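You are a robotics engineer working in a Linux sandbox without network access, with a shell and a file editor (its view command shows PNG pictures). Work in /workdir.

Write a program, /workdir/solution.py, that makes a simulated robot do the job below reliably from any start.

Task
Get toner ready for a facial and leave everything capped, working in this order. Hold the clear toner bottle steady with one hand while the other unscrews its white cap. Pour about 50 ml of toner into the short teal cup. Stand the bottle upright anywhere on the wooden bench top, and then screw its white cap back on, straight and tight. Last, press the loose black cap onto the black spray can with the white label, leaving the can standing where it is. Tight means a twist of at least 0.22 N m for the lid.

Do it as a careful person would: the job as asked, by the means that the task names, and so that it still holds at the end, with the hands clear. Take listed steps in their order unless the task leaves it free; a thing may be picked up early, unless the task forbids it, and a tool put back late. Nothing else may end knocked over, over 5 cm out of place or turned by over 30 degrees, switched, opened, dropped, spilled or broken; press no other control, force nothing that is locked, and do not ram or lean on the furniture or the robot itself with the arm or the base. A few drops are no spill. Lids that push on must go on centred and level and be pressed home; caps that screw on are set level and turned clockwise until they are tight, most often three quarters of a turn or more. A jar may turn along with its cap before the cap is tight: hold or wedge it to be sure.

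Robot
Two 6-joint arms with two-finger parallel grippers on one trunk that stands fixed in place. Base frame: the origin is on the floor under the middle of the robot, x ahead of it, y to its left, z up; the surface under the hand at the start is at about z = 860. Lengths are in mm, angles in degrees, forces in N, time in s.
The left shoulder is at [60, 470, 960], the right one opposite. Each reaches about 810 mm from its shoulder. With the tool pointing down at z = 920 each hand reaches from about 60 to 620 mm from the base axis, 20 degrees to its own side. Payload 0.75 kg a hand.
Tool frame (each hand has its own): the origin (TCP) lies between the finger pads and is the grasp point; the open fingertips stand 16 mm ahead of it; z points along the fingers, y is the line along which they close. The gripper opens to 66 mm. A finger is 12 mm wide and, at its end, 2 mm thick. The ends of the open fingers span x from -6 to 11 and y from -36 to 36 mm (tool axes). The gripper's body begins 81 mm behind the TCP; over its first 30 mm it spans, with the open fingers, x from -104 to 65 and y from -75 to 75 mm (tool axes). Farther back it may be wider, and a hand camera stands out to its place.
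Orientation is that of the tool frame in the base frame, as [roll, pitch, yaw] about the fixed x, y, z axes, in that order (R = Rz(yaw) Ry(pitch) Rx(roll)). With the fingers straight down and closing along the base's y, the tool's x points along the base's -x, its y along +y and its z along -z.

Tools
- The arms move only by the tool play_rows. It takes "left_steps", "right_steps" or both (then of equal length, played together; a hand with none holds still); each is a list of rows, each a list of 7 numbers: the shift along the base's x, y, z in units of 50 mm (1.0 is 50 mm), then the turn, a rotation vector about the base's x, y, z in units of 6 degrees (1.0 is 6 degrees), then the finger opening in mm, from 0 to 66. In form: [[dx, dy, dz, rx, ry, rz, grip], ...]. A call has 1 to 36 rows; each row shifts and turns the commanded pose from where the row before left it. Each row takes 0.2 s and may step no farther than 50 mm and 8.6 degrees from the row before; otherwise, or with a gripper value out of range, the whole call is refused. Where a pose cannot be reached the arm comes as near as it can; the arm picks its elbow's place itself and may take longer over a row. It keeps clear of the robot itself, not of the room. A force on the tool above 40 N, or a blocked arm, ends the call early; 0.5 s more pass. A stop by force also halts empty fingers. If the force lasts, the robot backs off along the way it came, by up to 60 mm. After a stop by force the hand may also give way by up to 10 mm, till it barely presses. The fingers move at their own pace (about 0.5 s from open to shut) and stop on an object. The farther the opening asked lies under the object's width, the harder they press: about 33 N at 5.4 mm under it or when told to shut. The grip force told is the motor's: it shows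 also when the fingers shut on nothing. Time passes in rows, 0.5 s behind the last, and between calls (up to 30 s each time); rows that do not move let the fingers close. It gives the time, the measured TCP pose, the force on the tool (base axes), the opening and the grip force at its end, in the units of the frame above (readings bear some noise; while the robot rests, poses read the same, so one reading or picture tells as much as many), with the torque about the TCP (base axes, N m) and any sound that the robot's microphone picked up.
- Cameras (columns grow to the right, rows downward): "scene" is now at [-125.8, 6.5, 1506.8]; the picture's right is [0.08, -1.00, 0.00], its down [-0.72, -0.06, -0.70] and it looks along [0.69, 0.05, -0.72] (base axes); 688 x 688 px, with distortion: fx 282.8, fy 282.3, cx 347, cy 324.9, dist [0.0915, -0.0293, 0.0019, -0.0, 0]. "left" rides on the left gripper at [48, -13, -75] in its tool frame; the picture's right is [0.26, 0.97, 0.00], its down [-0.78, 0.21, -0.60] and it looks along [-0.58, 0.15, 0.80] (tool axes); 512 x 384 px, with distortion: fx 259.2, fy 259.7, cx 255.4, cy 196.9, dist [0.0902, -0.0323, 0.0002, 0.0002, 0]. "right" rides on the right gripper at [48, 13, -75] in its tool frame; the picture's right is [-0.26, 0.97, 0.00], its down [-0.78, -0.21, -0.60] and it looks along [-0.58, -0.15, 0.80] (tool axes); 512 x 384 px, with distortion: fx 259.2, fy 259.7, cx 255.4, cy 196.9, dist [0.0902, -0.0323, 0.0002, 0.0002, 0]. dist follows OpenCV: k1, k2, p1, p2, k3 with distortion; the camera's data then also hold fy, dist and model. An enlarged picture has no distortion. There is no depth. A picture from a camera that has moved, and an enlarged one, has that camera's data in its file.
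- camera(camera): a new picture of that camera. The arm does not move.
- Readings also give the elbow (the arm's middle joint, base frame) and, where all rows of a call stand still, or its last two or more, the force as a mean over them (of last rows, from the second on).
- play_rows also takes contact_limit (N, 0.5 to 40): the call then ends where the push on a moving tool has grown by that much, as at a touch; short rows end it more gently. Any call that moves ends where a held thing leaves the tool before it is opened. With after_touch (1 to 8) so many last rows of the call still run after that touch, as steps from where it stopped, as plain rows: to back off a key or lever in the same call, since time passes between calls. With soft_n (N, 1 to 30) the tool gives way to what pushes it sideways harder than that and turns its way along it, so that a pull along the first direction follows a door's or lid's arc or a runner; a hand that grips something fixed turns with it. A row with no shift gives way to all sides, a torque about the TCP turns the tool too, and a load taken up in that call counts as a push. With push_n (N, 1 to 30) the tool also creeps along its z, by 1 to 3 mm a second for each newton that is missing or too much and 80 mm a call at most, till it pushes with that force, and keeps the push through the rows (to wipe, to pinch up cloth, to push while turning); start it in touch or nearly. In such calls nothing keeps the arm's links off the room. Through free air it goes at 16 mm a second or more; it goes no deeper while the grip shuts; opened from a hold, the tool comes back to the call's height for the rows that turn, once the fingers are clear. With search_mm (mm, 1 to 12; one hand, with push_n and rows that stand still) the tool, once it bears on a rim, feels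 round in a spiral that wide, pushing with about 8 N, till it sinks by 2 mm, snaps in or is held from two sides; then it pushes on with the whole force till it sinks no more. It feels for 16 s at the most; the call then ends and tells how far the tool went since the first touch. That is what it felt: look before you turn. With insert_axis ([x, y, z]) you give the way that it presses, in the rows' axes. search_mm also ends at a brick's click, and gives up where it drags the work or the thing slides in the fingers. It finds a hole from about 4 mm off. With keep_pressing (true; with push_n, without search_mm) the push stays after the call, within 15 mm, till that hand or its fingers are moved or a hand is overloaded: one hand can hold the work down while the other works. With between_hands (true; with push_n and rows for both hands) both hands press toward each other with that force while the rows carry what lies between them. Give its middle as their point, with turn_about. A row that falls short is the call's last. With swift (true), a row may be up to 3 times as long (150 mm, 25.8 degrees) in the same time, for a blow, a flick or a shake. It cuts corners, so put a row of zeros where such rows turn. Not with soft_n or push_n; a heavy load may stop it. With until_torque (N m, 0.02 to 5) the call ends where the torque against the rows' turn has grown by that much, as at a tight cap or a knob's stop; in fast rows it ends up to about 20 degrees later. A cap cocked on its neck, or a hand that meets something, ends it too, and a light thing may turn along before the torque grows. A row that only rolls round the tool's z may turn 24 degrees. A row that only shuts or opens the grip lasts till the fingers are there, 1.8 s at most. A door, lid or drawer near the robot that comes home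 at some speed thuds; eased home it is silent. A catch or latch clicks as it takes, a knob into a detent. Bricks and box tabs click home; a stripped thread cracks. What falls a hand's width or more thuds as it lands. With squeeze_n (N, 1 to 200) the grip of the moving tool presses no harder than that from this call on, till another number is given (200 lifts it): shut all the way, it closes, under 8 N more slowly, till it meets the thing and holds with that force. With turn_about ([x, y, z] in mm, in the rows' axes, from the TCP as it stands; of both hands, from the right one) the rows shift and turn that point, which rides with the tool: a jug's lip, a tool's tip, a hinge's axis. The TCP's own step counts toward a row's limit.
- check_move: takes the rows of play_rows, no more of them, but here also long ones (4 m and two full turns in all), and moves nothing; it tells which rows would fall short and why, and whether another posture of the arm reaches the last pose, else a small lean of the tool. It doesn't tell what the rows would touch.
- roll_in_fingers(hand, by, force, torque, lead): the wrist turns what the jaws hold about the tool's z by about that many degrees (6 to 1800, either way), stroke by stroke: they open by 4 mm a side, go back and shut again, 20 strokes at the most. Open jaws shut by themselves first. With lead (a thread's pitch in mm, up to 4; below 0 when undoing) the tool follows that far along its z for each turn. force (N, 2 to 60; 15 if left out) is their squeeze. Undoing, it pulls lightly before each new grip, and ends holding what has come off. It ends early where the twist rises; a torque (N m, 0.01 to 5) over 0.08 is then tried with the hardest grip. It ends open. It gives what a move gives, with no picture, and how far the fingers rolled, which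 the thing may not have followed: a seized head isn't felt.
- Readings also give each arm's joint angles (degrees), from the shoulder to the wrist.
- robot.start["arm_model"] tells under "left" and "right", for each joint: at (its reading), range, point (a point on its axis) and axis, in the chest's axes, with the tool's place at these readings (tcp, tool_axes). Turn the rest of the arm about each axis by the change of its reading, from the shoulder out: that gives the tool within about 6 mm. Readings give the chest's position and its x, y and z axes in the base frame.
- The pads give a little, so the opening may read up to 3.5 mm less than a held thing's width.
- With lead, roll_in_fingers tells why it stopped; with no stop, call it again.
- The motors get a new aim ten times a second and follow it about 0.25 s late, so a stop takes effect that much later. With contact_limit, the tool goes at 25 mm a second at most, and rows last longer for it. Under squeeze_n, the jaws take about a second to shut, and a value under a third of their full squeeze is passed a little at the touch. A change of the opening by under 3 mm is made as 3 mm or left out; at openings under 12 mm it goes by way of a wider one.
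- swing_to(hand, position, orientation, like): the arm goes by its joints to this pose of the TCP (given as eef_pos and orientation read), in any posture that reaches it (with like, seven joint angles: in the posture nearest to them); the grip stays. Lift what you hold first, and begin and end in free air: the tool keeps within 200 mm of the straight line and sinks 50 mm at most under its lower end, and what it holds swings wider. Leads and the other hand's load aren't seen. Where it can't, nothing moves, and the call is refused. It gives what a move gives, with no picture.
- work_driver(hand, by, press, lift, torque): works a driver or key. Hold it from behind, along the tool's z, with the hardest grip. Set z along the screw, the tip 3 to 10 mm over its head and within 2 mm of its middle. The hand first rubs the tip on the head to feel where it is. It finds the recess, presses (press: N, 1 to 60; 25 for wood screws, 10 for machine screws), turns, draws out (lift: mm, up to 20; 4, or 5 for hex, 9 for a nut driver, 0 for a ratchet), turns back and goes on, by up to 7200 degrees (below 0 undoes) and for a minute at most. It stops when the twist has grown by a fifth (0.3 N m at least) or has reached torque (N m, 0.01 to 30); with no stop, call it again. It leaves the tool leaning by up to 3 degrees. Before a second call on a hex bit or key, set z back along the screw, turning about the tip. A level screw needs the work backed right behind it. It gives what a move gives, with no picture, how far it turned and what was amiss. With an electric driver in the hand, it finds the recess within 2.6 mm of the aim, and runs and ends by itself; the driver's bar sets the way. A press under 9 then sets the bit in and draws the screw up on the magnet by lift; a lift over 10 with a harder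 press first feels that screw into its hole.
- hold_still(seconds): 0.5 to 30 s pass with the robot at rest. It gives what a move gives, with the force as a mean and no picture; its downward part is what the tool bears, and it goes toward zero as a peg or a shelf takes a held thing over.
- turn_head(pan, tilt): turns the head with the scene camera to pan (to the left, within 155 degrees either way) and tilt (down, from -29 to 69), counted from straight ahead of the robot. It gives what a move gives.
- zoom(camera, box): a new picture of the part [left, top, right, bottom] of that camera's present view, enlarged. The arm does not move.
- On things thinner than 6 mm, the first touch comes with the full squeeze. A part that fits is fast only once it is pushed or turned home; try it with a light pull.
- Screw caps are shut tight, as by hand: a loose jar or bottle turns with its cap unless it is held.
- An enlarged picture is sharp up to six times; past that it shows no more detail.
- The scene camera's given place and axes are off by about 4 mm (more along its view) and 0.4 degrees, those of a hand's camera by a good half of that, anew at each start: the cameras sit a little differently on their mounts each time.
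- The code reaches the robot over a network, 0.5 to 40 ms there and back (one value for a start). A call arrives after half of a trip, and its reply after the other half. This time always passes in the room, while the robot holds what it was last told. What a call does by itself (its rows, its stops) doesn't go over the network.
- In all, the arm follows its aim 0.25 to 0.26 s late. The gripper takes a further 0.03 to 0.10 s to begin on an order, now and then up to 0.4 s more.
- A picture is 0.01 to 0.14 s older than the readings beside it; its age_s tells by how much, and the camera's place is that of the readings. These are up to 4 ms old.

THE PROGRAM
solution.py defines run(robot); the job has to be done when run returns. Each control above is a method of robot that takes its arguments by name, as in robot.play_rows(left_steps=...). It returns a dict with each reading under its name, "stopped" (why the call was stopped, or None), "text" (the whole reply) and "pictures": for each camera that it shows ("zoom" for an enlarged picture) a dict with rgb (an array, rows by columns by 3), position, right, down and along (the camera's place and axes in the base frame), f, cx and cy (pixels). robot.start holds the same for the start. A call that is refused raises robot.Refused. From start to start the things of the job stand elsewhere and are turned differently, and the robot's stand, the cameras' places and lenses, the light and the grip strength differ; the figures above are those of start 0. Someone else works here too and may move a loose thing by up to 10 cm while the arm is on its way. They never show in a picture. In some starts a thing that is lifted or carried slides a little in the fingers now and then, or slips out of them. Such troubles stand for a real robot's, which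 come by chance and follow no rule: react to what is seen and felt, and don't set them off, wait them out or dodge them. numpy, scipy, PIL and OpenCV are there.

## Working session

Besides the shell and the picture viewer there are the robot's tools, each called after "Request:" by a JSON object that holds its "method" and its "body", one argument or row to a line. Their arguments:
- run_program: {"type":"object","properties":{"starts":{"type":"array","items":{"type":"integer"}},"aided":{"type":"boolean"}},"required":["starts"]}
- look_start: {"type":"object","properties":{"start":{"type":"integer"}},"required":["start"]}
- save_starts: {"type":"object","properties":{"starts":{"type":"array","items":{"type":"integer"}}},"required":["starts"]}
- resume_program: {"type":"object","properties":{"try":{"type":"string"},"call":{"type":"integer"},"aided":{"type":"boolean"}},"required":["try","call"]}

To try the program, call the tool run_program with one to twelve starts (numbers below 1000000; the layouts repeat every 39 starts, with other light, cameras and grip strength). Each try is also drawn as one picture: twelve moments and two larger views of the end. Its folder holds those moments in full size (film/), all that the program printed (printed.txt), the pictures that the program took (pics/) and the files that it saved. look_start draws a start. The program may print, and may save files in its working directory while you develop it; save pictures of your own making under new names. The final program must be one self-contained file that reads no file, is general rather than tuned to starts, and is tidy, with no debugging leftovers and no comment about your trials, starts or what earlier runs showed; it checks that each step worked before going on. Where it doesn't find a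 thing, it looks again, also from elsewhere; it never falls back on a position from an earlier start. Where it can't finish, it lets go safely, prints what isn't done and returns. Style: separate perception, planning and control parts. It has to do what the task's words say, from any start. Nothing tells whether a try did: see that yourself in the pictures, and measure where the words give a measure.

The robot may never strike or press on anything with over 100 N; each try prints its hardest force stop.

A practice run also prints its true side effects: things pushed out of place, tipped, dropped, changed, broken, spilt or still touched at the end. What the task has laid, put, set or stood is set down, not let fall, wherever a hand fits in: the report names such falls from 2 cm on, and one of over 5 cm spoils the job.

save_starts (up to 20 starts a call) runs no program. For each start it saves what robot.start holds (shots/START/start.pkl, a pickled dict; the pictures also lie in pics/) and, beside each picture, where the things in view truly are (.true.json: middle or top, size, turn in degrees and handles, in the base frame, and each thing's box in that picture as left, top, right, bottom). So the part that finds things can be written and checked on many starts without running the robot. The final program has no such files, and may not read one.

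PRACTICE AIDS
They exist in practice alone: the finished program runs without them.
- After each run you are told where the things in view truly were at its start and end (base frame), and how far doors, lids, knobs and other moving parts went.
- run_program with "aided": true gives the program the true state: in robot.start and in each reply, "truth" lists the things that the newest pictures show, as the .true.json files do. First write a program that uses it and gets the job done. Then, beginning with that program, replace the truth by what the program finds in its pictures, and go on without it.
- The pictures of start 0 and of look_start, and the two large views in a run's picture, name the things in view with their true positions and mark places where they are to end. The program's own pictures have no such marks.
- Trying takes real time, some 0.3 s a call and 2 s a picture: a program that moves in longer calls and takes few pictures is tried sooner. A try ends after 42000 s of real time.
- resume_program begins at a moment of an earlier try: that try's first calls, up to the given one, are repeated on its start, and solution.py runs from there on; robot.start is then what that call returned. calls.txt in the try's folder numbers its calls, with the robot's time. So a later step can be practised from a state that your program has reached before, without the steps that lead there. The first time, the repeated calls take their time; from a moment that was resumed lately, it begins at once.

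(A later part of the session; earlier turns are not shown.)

```bash
cd /workdir/dev; ls -la . src; cat mk.sh; cat src/a_geom.py
```

```text
.:
total 11352
drwxr-xr-x 3 agent agent    4096 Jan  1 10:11 .
drwxr-xr-x 7 agent agent    4096 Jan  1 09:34 ..
-rw-r--r-- 1 agent agent    1405 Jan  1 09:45 cam.py
-rw-r--r-- 1 agent agent    1660 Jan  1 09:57 dv.py
-rw-r--r-- 1 agent agent    1062 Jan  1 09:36 e1.py
-rw-r--r-- 1 agent agent    1422 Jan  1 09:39 e2.py
-rw-r--r-- 1 agent agent    2220 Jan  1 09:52 e3.py
-rw-r--r-- 1 agent agent     990 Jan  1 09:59 e4.py
-rw-r--r-- 1 agent agent    1209 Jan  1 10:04 e5.py
-rw-r--r-- 1 agent agent  448961 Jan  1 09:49 hull.npy
-rw-r--r-- 1 agent agent    1206 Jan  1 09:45 lg.py
-rw-r--r-- 1 agent agent    4923 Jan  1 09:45 lib0.py
-rw-r--r-- 1 agent agent 2514924 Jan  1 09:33 m0.png
-rw-r--r-- 1 agent agent 2491405 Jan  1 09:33 m12.png
-rw-r--r-- 1 agent agent 2480322 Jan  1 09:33 m24.png
-rw-r--r-- 1 agent agent  666870 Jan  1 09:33 m36.png
-rw-r--r-- 1 agent agent     135 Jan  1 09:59 mk.sh
-rw-r--r-- 1 agent agent     662 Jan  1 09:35 mont.py
-rw-r--r-- 1 agent agent    4756 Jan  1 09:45 reg.py
drwxr-xr-x 2 agent agent    4096 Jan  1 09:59 src
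-rw-r--r-- 1 agent agent 2611399 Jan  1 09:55 st_cal0.pkl
-rw-r--r-- 1 agent agent     594 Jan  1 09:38 t1.py
-rw-r--r-- 1 agent agent     448 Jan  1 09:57 t10.py
-rw-r--r-- 1 agent agent     978 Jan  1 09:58 t11.py
-rw-r--r-- 1 agent agent    1029 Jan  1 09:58 t12.py
-rw-r--r-- 1 agent agent    1288 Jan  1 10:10 t13.py
-rw-r--r-- 1 agent agent     973 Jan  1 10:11 t14.py
-rw-r--r-- 1 agent agent     628 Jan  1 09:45 t2.py
-rw-r--r-- 1 agent agent     794 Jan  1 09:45 t3.py
-rw-r--r-- 1 agent agent    1672 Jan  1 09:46 t4.py
-rw-r--r-- 1 agent agent    1840 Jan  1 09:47 t5.py
-rw-r--r-- 1 agent agent    2586 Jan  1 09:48 t6.py
-rw-r--r-- 1 agent agent    1687 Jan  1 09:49 t7.py
-rw-r--r-- 1 agent agent     869 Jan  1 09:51 t8.py
-rw-r--r-- 1 agent agent     589 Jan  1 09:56 t9.py
-rw-r--r-- 1 agent agent  151474 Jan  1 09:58 ties0.pkl
-rw-r--r-- 1 agent agent     307 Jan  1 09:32 truth.py
-rw-r--r-- 1 agent agent  117333 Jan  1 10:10 v.png

src:
total 56
drwxr-xr-x 2 agent agent 4096 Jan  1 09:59 .
drwxr-xr-x 3 agent agent 4096 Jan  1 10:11 ..
-rw-r--r-- 1 agent agent 9887 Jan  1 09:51 a_geom.py
-rw-r--r-- 1 agent agent 9238 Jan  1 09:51 b_bench.py
-rw-r--r-- 1 agent agent 8541 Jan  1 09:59 c_shapes.py
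-rw-r--r-- 1 agent agent 5500 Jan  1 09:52 f_rig.py
-rw-r--r-- 1 agent agent 2240 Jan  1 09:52 z_dbg.py
cd /workdir/dev; cat src/[a-y]_*.py src/z_dbg.py $1 > ../solution.py; python3 -c "import ast;ast.parse(open('../solution.py').read())"
"""Toner for a facial: uncap the bottle, pour 50 ml, recap it, then cap the spray can.

Parts: geometry, perception, planning, control, and the job itself.
Lengths are in mm, angles in degrees, and all poses are in the robot's base frame.
"""
from collections import namedtuple

import cv2
import numpy as np
from scipy import ndimage
from scipy.optimize import brentq, least_squares
from scipy.spatial.transform import Rotation

BENCH_Z = 860.0
UP = np.array([0.0, 0.0, 1.0])
HANDS = ("left", "right")


class Trouble(Exception):
    """A step did not work out."""


# ======================================================================================
# Geometry
# ======================================================================================

def unit(v):
    v = np.asarray(v, float)
    return v / np.linalg.norm(v, axis=-1, keepdims=True)


def turn(vector):
    """Rotation matrix of a rotation vector in degrees."""
    return cv2.Rodrigues(np.radians(np.asarray(vector, float)))[0]


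def turn_vector(matrix):
    return Rotation.from_matrix(matrix).as_rotvec(degrees=True)


def turn_between(a, b):
    """The smallest rotation that takes direction a to direction b."""
    axis = np.cross(a, b)
    return turn(axis / (np.linalg.norm(axis) + 1e-12) * angle_between(a, b))


def angle_between(a, b):
    return np.degrees(np.arctan2(np.linalg.norm(np.cross(a, b)), np.dot(a, b)))


def about_y(angle):
    c, s = np.cos(np.radians(angle)), np.sin(np.radians(angle))
    return np.array([[c, 0, s], [0, 1, 0], [-s, 0, c]])


def about_z(angle):
    c, s = np.cos(np.radians(angle)), np.sin(np.radians(angle))
    return np.array([[c, -s, 0], [s, c, 0], [0, 0, 1]])


def heading(v):
    return np.degrees(np.arctan2(v[1], v[0]))


def on_bench(xy, height=0.0):
    return np.array([xy[0], xy[1], BENCH_Z + height])


def tool_axes(azimuth, pitch, roll=0.0):
    """Tool frame that points along `azimuth` and `pitch` below level; its fingers close level at roll 0."""
    return about_z(azimuth) @ about_y(90 + pitch) @ about_z(roll)


class Pose(namedtuple("Pose", "p R")):
    """A frame: origin p, and its axes as the columns of R."""

    def __matmul__(self, other):
        return Pose(self.p + self.R @ other.p, self.R @ other.R)

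    def inverse(self):
        return Pose(-self.R.T @ self.p, self.R.T)

    def apply(self, points):
        return self.p + np.asarray(points, float) @ self.R.T

    def shifted(self, shift):
        return Pose(self.p + shift, self.R)

    def turned(self, rotation, pivot):
        return Pose(pivot + rotation @ (self.p - pivot), rotation @ self.R)

    def step_to(self, other):
        """Shift and rotation vector that lead to another pose."""
        return np.r_[other.p - self.p, turn_vector(other.R @ self.R.T)]

    def gap_to(self, other):
        step = self.step_to(other)
        return np.linalg.norm(step[:3]), np.linalg.norm(step[3:])

    def line_to(self, other, mm=20.0, degrees=5.0):
        """Evenly spaced poses on the straight way to another pose, that one included."""
        step, gap = self.step_to(other), self.gap_to(other)
        n = int(max(1, np.ceil(gap[0] / mm), np.ceil(gap[1] / degrees)))
        return [Pose(self.p + step[:3] * k / n, turn(step[3:] * k / n) @ self.R) for k in range(1, n + 1)]

    @property
    def axis(self):
        return self.R[:, 2]


def small_motion(x):
    return Pose(np.asarray(x[:3], float), turn(x[3:6]))


def standing(xy, height=0.0):
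    return Pose(on_bench(xy, height), np.eye(3))


class Arm:
    """Kinematics of one arm. `error` holds what calibration finds: joint zeros, base, camera mount."""

    JOINTS = [0, 1, 3, 4, 5, 6]
    ERROR_SPREAD = np.r_[1.5, 1.0, 1.0, 3.0, 3.0, 3.0, [1.5] * 3, [0.4] * 3, [2.3] * 3, [0.25] * 3]

    def __init__(self, start, hand):
        model = start["arm_model"][hand]
        points = np.array(model["point"])[self.JOINTS]
        at = np.array(model["at"])[self.JOINTS]
        upper = points[2] - points[1]
        self.hand = hand
        self.side = 1.0 if hand == "left" else -1.0
        self.sign = np.array([-self.side, 1, 1, -self.side, 1, -self.side])
        self.limits = np.array(model["range"])[self.JOINTS]
        self.shoulder = np.array(start["chest position"]) + points[1] @ np.array(start["chest axes"])
        self.upper = np.linalg.norm(upper)
        self.fore = np.linalg.norm(points[4] - points[2])
        self.tool = np.linalg.norm(np.array(model["tcp"]) - points[4])
        outward = about_z(self.sign[0] * at[0])[:, 0]
        self.crank = np.degrees(np.arctan2(upper @ outward, upper[2])) - at[1]
        self.error = np.zeros(18)

    def chain(self, q):
        """Tool pose, elbow and wrist of an arm without errors."""
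        q = q * self.sign
        swivel = about_z(q[0])
        forearm = swivel @ about_y(q[1] + q[2])
        elbow = self.shoulder + self.upper * (swivel @ about_y(q[1] + self.crank))[:, 2]
        wrist = elbow + self.fore * forearm[:, 2]
        axes = forearm @ about_z(q[3]) @ about_y(q[4]) @ about_z(q[5])
        return Pose(wrist + self.tool * axes[:, 2], axes), elbow, wrist

    def read_pose(self, q):
        return self.chain(q)[0]

    def _base(self, error):
        motion = small_motion(error[6:12])
        return Pose(motion.p + self.shoulder - motion.R @ self.shoulder, motion.R)

    def true_pose(self, q, error=None):
        error = self.error if error is None else error
        return self._base(error) @ self.read_pose(q + error[:6])

    def correction(self, q, error=None):
        """The motion that takes the tool from where it is read to where it truly is."""
        return self.true_pose(q, error) @ self.read_pose(q).inverse()

    def camera_pose(self, q, given, error=None):
        error = self.error if error is None else error
        return self.correction(q, error) @ given @ small_motion(error[12:])

    def solve(self, pose, near, margin=3.0):
        """Joint readings, nearest to `near`, at which the tool truly has this pose; None if out of reach."""
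        pose = self._base(self.error).inverse() @ pose
        wrist = pose.p - self.tool * pose.axis - self.shoulder
        reach = np.linalg.norm(wrist)
        if not 120 < reach < self.upper + self.fore - 3:
            return None
        rise = np.degrees(np.arctan2(np.hypot(wrist[0], wrist[1]), wrist[2]))
        at_shoulder = np.degrees(np.arccos((self.upper ** 2 + reach ** 2 - self.fore ** 2) / (2 * self.upper * reach)))
        at_wrist = np.degrees(np.arccos((self.fore ** 2 + reach ** 2 - self.upper ** 2) / (2 * self.fore * reach)))
        swivel, lift = heading(wrist), rise - at_shoulder - self.crank
        m = (about_z(swivel) @ about_y(rise + at_wrist)).T @ pose.R
        bend = np.degrees(np.arccos(np.clip(m[2, 2], -1, 1)))
        options = []
        for s in (1, -1):
            q = np.array([swivel, lift, rise + at_wrist - lift, heading(s * m[:2, 2]), s * bend,
                          heading([-s * m[2, 0], s * m[2, 1]])]) * self.sign - self.error[:6]
            if np.all(q > self.limits[:, 0] + margin) and np.all(q < self.limits[:, 1] - margin):
                options.append(q)
        return min(options, key=lambda q: np.abs(q - near).sum()) if options else None

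    def trace(self, poses, start, jump=30.0):
        """Joint readings along a path, or None where it leaves the reach or the posture."""
        path = [start]
        for pose in poses:
            q = self.solve(pose, path[-1], margin=1.0)
            if q is None or np.abs(q - path[-1]).max() > jump:
                return None
            path.append(q)
        return path[1:]


class View:
    """A picture and the pose of its camera (x right, y down, z along)."""

    def __init__(self, picture, pose=None):
        self.picture = picture
        self.rgb = picture["rgb"]
        self.size = np.array(self.rgb.shape[1::-1])
        self.focal = np.array([picture["f"], picture.get("fy", picture["f"])])
        self.centre = np.array([picture["cx"], picture["cy"]])
        self.dist = np.array(picture.get("dist", np.zeros(5)), float)
        u, _, vt = np.linalg.svd(np.column_stack([picture["right"], picture["down"], picture["along"]]))
        self.given = Pose(np.array(picture["position"], float), u @ vt)
        self.pose = self.given if pose is None else pose

    def at(self, pose):
        return View(self.picture, pose)

    def project(self, points):
        d = (np.asarray(points, float) - self.pose.p) @ self.pose.R
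        depth = np.maximum(d[..., 2], 1e-3)
        x, y = d[..., 0] / depth, d[..., 1] / depth
        k1, k2, p1, p2 = self.dist[:4]
        r2 = np.minimum(x * x + y * y, 3.0)
        gain = 1 + r2 * (k1 + r2 * k2)
        bent = [x * gain + 2 * p1 * x * y + p2 * (r2 + 2 * x * x), y * gain + p1 * (r2 + 2 * y * y) + 2 * p2 * x * y]
        return np.stack(bent, -1) * self.focal + self.centre

    def inside(self, pixels, border=1.0):
        return np.all((pixels > border) & (pixels < self.size - 1 - border), axis=-1)

    def rays(self, pixels):
        pixels = np.asarray(pixels, float)
        matrix = np.array([[self.focal[0], 0, self.centre[0]], [0, self.focal[1], self.centre[1]], [0, 0, 1]])
        flat = cv2.undistortPoints(pixels.reshape(-1, 1, 2), matrix, self.dist).reshape(pixels.shape)
        return unit(np.concatenate([flat, np.ones(pixels.shape[:-1] + (1,))], -1) @ self.pose.R.T)

    def sample(self, points, image=None):
        """The image's values at a 2-d array of points in space, and which of them lie in the picture."""
        pixels = np.clip(self.project(points), -1e4, 1e4).astype(np.float32)
        values = cv2.remap(self.rgb if image is None else image, pixels[..., 0], pixels[..., 1], cv2.INTER_LINEAR)
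        return values, self.inside(pixels)


def meet_level(origin, rays, z):
    return origin + rays * ((z - origin[2]) / rays[..., 2:])
```

```bash
cd /workdir/dev; cat src/b_bench.py src/c_shapes.py
```

```text
# ======================================================================================
# Perception: the bench top as a map, and calibration of arms and cameras against it
# ======================================================================================

def blur(image, sigma):
    return cv2.GaussianBlur(image, (0, 0), sigma)


def square(n):
    return np.ones((n, n), np.uint8)


def log_colour(rgb, sigma=1.0):
    """Red over green, green over blue, and brightness, all as logarithms."""
    log = np.log(blur(rgb.astype(np.float32), sigma) + 6)
    return np.stack([log[..., 0] - log[..., 1], log[..., 1] - log[..., 2], log.mean(-1)], -1)


def wood_colour(colour, valid=True):
    """The log colour of the bench in this picture, or None if it shows no bench."""
    likely = valid & (np.abs(colour[..., 0] - 0.27) < 0.19) & (np.abs(colour[..., 1] - 0.4) < 0.3) & (colour[..., 2] > 3.9)
    return np.median(colour[likely], 0) if likely.sum() > 500 else None


def wood_mask(rgb, valid=True):
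    colour = log_colour(rgb)
    wood = wood_colour(colour, valid)
    if wood is None:
        return np.zeros(rgb.shape[:2], bool)
    mask = valid & np.all(np.abs(colour - wood) < [0.075, 0.13, 0.75], axis=-1)
    return cv2.morphologyEx(mask.astype(np.uint8), cv2.MORPH_CLOSE, square(3)) > 0


def wood_grain(rgb, valid):
    """The grain of a flattened picture, freed of light and shade, and where there is any."""
    mask = cv2.erode(wood_mask(rgb, valid).astype(np.uint8), square(7)).astype(np.float32)
    grey = np.log(rgb.astype(np.float32).mean(-1) + 6) * mask

    def smooth(image, sigma):
        return blur(image, sigma) / (blur(mask, sigma) + 1e-4)

    detail = (smooth(grey, 1.1) - smooth(grey, 5)) * mask
    return np.clip(detail / np.sqrt(smooth(detail ** 2, 12) + 2e-5), -2.5, 2.5), mask > 0


class GrainMap:
    """The bench's grain at 1 mm a cell, as the scene camera sees it from its given pose."""

    def __init__(self, views):
        x, y = np.meshgrid(np.arange(230, 720.0), np.arange(-480, 720.0), indexing="ij")
        self.points = np.stack([x, y, np.full_like(x, BENCH_Z)], -1)
        self.eye = views[0].given.p
        layers = [wood_grain(*view.at(view.given).sample(self.points, blur(view.rgb, 0.6))) for view in views]
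        count = np.sum([mask for _, mask in layers], 0)
        self.mask = count > 0
        self.grain = (np.sum([grain for grain, _ in layers], 0) / np.maximum(count, 1)).astype(np.float32)
        self.slopes = np.dstack([self.grain, *np.gradient(self.grain)])

    def _flatten(self, view):
        rgb, valid = view.sample(self.points)
        rays = self.points - view.pose.p
        distance = np.linalg.norm(rays, axis=-1)
        sharp = distance ** 2 < -3.5 * rays[..., 2] * view.focal[0]
        return wood_grain(rgb, valid & sharp & (rays @ view.pose.axis > 0.5 * distance))

    def _match_patches(self, view, search, twists, half=36):
        """Pairs of bench points: where the view puts a patch of grain, and where the map has it."""
        grain, mask = self._flatten(view)
        padded = np.pad(self.grain, search + half)
        cover = cv2.blur(mask.astype(np.float32), (2 * half, 2 * half), borderType=cv2.BORDER_CONSTANT)
        cells = np.argwhere(cover[::24, ::24] > 0.55) * 24
        pairs = []
        for i, j in cells[::max(1, len(cells) // 45)]:
            window = padded[i:i + 2 * (search + half), j:j + 2 * (search + half)]
            peaks = []
            for twist in twists:
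                warp = cv2.getRotationMatrix2D((float(j), float(i)), twist, 1)
                warp[:, 2] += (half - j, half - i)
                patch = cv2.warpAffine(grain, warp, (2 * half, 2 * half))
                _, best, _, (column, row) = cv2.minMaxLoc(cv2.matchTemplate(window, patch, cv2.TM_CCORR))
                peaks.append((best / (patch ** 2).sum(), row - search, column - search))
            pairs.append([self.points[i, j], self.points[i, j] + [*max(peaks)[1:], 0]])
        return np.array(pairs).reshape(-1, 2, 3)

    def _align_patches(self, view, search, twists, tolerance):
        pairs = self._match_patches(view, search, twists)
        if len(pairs) < 5:
            return None
        seen, mapped = pairs[:, 0], pairs[:, 1]
        affine, good = cv2.estimateAffine2D(seen[:, :2].copy(), mapped[:, :2].copy(), ransacReprojThreshold=tolerance)
        if affine is None:
            return None

        def misfit(x):
            hits = meet_level(view.pose.p + x[:3], (seen - view.pose.p) @ turn(x[3:]).T, BENCH_Z)
            return (hits - mapped)[:, :2] * [1, 0.4]

        good, x = good[:, 0] > 0, np.zeros(6)
        for _ in range(2):
            if good.sum() < 5:
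                return None
            x = least_squares(lambda x: np.r_[misfit(x)[good].ravel(), x / [15, 15, 15, 4, 4, 4]], x, loss="soft_l1").x
            good = np.linalg.norm(misfit(x), axis=1) < 0.6 * tolerance
        return view.at(Pose(view.pose.p + x[:3], turn(x[3:]) @ view.pose.R))

    def _align_pixels(self, view):
        """Gauss-Newton on the grain itself. Gives the view, its correlation and the bench points used."""
        grain, mask = self._flatten(view)
        mask = cv2.erode((mask & self.mask).astype(np.uint8), square(3))[::2, ::2] > 0
        count = mask.sum() // 100 * 100
        if count < 1500:
            return view, 0.0, None
        values = grain[::2, ::2][mask][:count]
        rays = self.points[::2, ::2][mask][:count] - view.pose.p
        origin, rotation = view.pose.p, np.eye(3)
        for _ in range(15):
            hits = meet_level(origin, rays @ rotation.T, BENCH_Z)
            cells = (hits - self.points[0, 0]).astype(np.float32).reshape(-1, 100, 3)
            found = cv2.remap(self.slopes, cells[..., 1], cells[..., 0], cv2.INTER_LINEAR).reshape(-1, 3)
            arms = hits - origin
            slope = np.c_[found[:, 1:], -(found[:, 1:] * arms[:, :2]).sum(1) / arms[:, 2]]
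            jacobian = np.c_[slope, np.radians(np.cross(arms, slope))]
            misfit = values - found[:, 0]
            weighted = jacobian / (1 + (misfit[:, None] / 0.8) ** 2)
            step = 1.5 * np.linalg.solve(weighted.T @ jacobian + np.eye(6), weighted.T @ misfit)
            origin, rotation = origin + step[:3], turn(step[3:]) @ rotation
            if np.abs(step).max() < 0.01:
                break
        return view.at(Pose(origin, rotation @ view.pose.R)), np.corrcoef(values, found[:, 0])[0, 1], hits

    def tie(self, view):
        """Rays to the same bench points from a hand camera (its own axes) and from the scene camera."""
        for search, twists, tolerance in ((70, np.arange(-10, 10.1, 2.5), 6), (14, [0], 3)):
            view = self._align_patches(view, search, twists, tolerance)
            if view is None:
                return None
        for _ in range(2):
            view, correlation, hits = self._align_pixels(view)
        if correlation < 0.55:
            return None
        hits = hits[np.linspace(0, len(hits) - 1, 41).astype(int)]
        return (hits - view.pose.p) @ view.pose.R, hits - self.eye


class Calibration:
    """Finds the errors of both arms and all cameras from hand pictures tied to the grain map."""

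    Tie = namedtuple("Tie", "hand joints given hand_rays scene_rays")
    SCENE_SPREAD = np.r_[[4.0] * 3, [0.4] * 3]

    def __init__(self, arms):
        self.arms = arms
        self.scene_error = np.zeros(6)
        self.grain_map = None
        self.ties = []

    def scene_view(self, picture):
        view = View(picture)
        return view.at(Pose(view.given.p + self.scene_error[:3], turn(self.scene_error[3:]) @ view.given.R))

    def hand_view(self, hand, joints, picture):
        view = View(picture)
        return view.at(self.arms[hand].camera_pose(joints, view.given))

    def add(self, hand, joints, picture):
        """Uses a hand picture if its bench can be matched; tells whether it could."""
        view = self.hand_view(hand, joints, picture)
        rays = self.grain_map.tie(view)
        if rays is not None:
            self.ties.append(self.Tie(hand, joints, view.given, *rays))
            self._fit()
        return rays is not None

    def count(self, hand):
        return sum(tie.hand == hand for tie in self.ties)

    def misfit(self, tie, scene_error, arm_error):
        camera = self.arms[tie.hand].camera_pose(tie.joints, tie.given, arm_error)
        by_hand = meet_level(camera.p, tie.hand_rays @ camera.R.T, BENCH_Z)
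        by_scene = meet_level(self.grain_map.eye + scene_error[:3], tie.scene_rays @ turn(scene_error[3:]).T, BENCH_Z)
        return (by_hand - by_scene)[:, :2].ravel()

    def _fit(self):
        spread = np.r_[self.SCENE_SPREAD, Arm.ERROR_SPREAD, Arm.ERROR_SPREAD]
        parts = {"left": slice(6, 24), "right": slice(24, 42)}

        def residuals(x):
            return np.concatenate([self.misfit(tie, x[:6], x[parts[tie.hand]]) / 1.5 for tie in self.ties] + [x / spread])

        x = np.r_[self.scene_error, self.arms["left"].error, self.arms["right"].error]
        x = least_squares(residuals, x, x_scale=spread, max_nfev=6).x
        self.scene_error = x[:6]
        for hand in HANDS:
            self.arms[hand].error = x[parts[hand]]


# ======================================================================================
# Perception: the things of the job as turned shapes, fitted to their outlines in pictures
# ======================================================================================

# How the inner side of an edge differs from the outer one, as weights on log red, green and blue.
PALE, DARK, TEAL, COOL = (-0.3, 0, 1.3), (-0.6, -0.4, 0), (-1.0, 0.5, 0.5), (-1.5, 0, 1.5)

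Side = namedtuple("Side", "low high look")
Ring = namedtuple("Ring", "radius height facing look")


class Shape:
    """A turned shape: its profile (height, radius) and the edges that it shows.

    A Side is the silhouette between two heights. A Ring is a circular edge whose outer side lies
    `facing` (1: beyond a top face, -1: below a bottom face, 0: outward from a flat ring).
    """

    def __init__(self, name, profile, edges):
        self.name = name
        self.heights, self.radii = np.array(profile, float).T
        self.height, self.radius = self.heights[-1], self.radii.max()
        self.edges = edges

    def radius_at(self, z):
        return np.interp(z, self.heights, self.radii, left=-1e3, right=-1e3)

    def contains(self, points, skin=0.7):
        z = points[..., 2]
        return (np.hypot(points[..., 0], points[..., 1]) < self.radius_at(z) - skin) & (z < self.height - skin) & (z > skin)

    def outline(self, eye):
        """Edge points seen from `eye` (all in the shape's frame), their tangents, outward ways and looks."""
        bearing, distance = np.arctan2(eye[1], eye[0]), np.hypot(eye[0], eye[1]) + 1e-6
        rows = []
        for edge in self.edges:
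            if isinstance(edge, Side):
                z = np.tile(np.arange(edge.low, edge.high + 0.1, 1.5), 2)
                r = self.radius_at(z)
                slope = self.radius_at(z + 0.5) - self.radius_at(z - 0.5)
                cosine = (r + slope * (eye[2] - z)) / distance
                angle = bearing + np.arccos(np.clip(cosine, -1, 1)) * np.repeat([1, -1], len(z) // 2)
                radial = np.c_[np.cos(angle), np.sin(angle), 0 * z]
                tangent, outward, keep = radial * slope[:, None] + UP, radial - slope[:, None] * UP, np.abs(cosine) < 0.95
            else:
                angle = np.linspace(0, 2 * np.pi, int(max(16, 3.5 * edge.radius)), endpoint=False)
                r, z = np.full_like(angle, edge.radius), np.full_like(angle, edge.height)
                radial = np.c_[np.cos(angle), np.sin(angle), 0 * z]
                wall_seen = distance * np.cos(angle - bearing) > edge.radius
                face_seen = (eye[2] - edge.height) * edge.facing > 0
                keep = (wall_seen != face_seen) | (edge.facing == 0)
                tangent, outward = np.cross(UP, radial), radial + edge.facing * UP
            points = radial * r[:, None] + z[:, None] * UP
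            rows.append(np.c_[points, tangent, outward, np.tile(edge.look, (len(z), 1))][keep])
        rows = np.concatenate(rows)
        rows = rows[~self.contains(sight_lines(rows[:, :3], eye)).any(1)]
        return rows[:, :3], rows[:, 3:6], rows[:, 6:9], rows[:, 9:]


def sight_lines(points, eye):
    """Points along the way from each point toward the eye."""
    way = eye - points
    length = np.linalg.norm(way, axis=-1, keepdims=True)
    return points[:, None] + (way / length * np.minimum(length - 25, 260))[:, None] * np.linspace(0.1, 1, 50)[:, None] ** 2


BOTTLE_BODY = [(0, 22.0), (3, 25.0), (88, 25.0), (95, 23.6), (104, 19.5), (113, 14.5), (118, 12.7)]
LID_SEAT = 123.0
LID = Shape("white cap", [(0, 14.7), (18, 14.7)],
            [Side(2, 16, PALE), Ring(14.7, 18, 1, PALE), Ring(14.7, 0, -1, PALE)])
BOTTLE = Shape("toner bottle", BOTTLE_BODY + [(122.9, 12.7), (LID_SEAT, 14.7), (141, 14.7)],
               [Side(6, 78, COOL), Side(125, 139, PALE), Ring(14.7, 141, 1, PALE), Ring(22.7, 0.5, -1, COOL)])
CAN = Shape("spray can", [(0, 19.5), (2, 21.9), (83, 21.9), (90, 19.8), (98, 15.5), (104, 11.2), (108, 10.5),
                          (108.1, 5.6), (122, 5.6)],
            [Side(82, 102, DARK), Side(20, 78, COOL), Side(3, 12, DARK), Side(110, 120.5, PALE),
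             Ring(5.6, 122, 1, PALE), Ring(20.0, 0.3, -1, DARK)])
CAP = Shape("black cap", [(0, 21.9), (49, 21.9)], [Side(2, 47, DARK), Ring(21.9, 49, 1, DARK), Ring(21.9, 0, -1, DARK)])
CUP = Shape("teal cup", [(0, 28.5), (70, 35.0)], [Side(3, 67, TEAL), Ring(35.0, 70, 1, TEAL), Ring(28.5, 0, -1, TEAL)])

Fit = namedtuple("Fit", "pose support count")


class EdgeFinder:
    """Looks for a shape's edges in one view. `hidden` tells which points in space are inside other things."""

    def __init__(self, view, hidden=None):
        self.view, self.hidden = view, hidden
        self.log = np.log(blur(view.rgb.astype(np.float32), 1.0) + 12)

    def search(self, shape, pose, reach):
        """Edge points (shape's frame), picture normals, pixels found, weights, and pixels per mm."""
        view = self.view
        points, tangents, outward, looks = shape.outline(pose.inverse().apply(view.pose.p))
        world = pose.apply(points)
        pixels = view.project(world)
        scale = view.focal[0] / np.linalg.norm(world - view.pose.p, axis=1)
        keep = view.inside(pixels, 6)
        if self.hidden is not None:
            keep &= ~self.hidden(sight_lines(world, view.pose.p)).any(1)
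        if not keep.any():
            return None
        points, tangents, outward, looks, world, pixels, scale = (
            a[keep] for a in (points, tangents, outward, looks, world, pixels, scale))
        along = unit(view.project(world + 0.1 * tangents @ pose.R.T) - pixels)
        normals = along[:, ::-1] * [1, -1]
        normals *= np.sign(((view.project(world + 0.1 * outward @ pose.R.T) - pixels) * normals).sum(1))[:, None]
        count = int(np.ceil(max(reach * np.median(scale), 2.5) * 2))
        offsets = np.arange(-count - 3, count + 4) / 2
        strip = 0
        for aside in (-1.5, 0, 1.5):
            grid = (pixels[:, None] + aside * along[:, None] + offsets[:, None] * normals[:, None]).astype(np.float32)
            strip = strip + cv2.remap(self.log, grid[..., 0], grid[..., 1], cv2.INTER_LINEAR, borderMode=cv2.BORDER_REPLICATE)
        signal = np.einsum("nkc,nc->nk", strip / 3, looks)
        contrast = signal[:, :-6] - signal[:, 6:]
        offsets = offsets[3:-3]
        best = np.argmax(contrast * (1 - 0.4 * (offsets / offsets[-1]) ** 2), axis=1)
        peak = contrast[np.arange(len(best)), best]
        near = (np.abs(offsets - offsets[best, None]) <= 2) * np.maximum(contrast - 0.6 * peak[:, None], 0) + 1e-9
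        found = pixels + normals * ((near * offsets).sum(1) / near.sum(1))[:, None]
        return points, normals, found, np.clip((peak - 0.05) / 0.12, 0, 1), scale


STANDING = (30, 30, 1e-3, 1e-3, 1e-3)
LOOSE = (15, 15, 15, 8, 8)


def fit_shape(shape, guess, finders, spread=STANDING, reaches=(6, 3, 1.5, 1), carriers=None):
    """The pose near `guess` at which the shape's edges fit the pictures.

    `spread` is how far shift and tilt may be from the guess. With `carriers` (a tool pose for each
    picture) the shape rides in the hand, and the poses are in the tool's frame.
    """
    spread, pivot = np.array(spread, float), np.array([0, 0, shape.height / 2])
    carriers = carriers or [Pose(np.zeros(3), np.eye(3))] * len(finders)

    def placed(x):
        return guess @ Pose(np.zeros(3), np.eye(3)).turned(turn([x[3], x[4], 0]), pivot).shifted(x[:3])

    def misfit(x):
        return np.concatenate([((finder.view.project((carrier @ placed(x)).apply(points)) - found) * normals).sum(1) / scale
                               for finder, carrier, (points, normals, found, _, scale) in edges])

    x = np.zeros(5)
    for reach in reaches:
        edges = [(finder, carrier, finder.search(shape, carrier @ placed(x), reach)) for finder, carrier in zip(finders, carriers)]
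        edges = [edge for edge in edges if edge[2] is not None]
        if not edges:
            return Fit(guess, 0.0, 0)
        strength = np.concatenate([edge[2][3] for edge in edges])
        noise = np.concatenate([0.6 + 1.5 / edge[2][4] for edge in edges])
        for width in (reach, reach / 2, reach / 3):
            weight = np.sqrt(strength / (1 + (misfit(x) / (width * noise)) ** 2) ** 2) / noise
            x = least_squares(lambda x: np.r_[misfit(x) * weight, x / spread], x, x_scale=spread, max_nfev=3).x
    return Fit(placed(x), np.mean(strength * (np.abs(misfit(x)) < 0.7 * noise)), len(strength))
```

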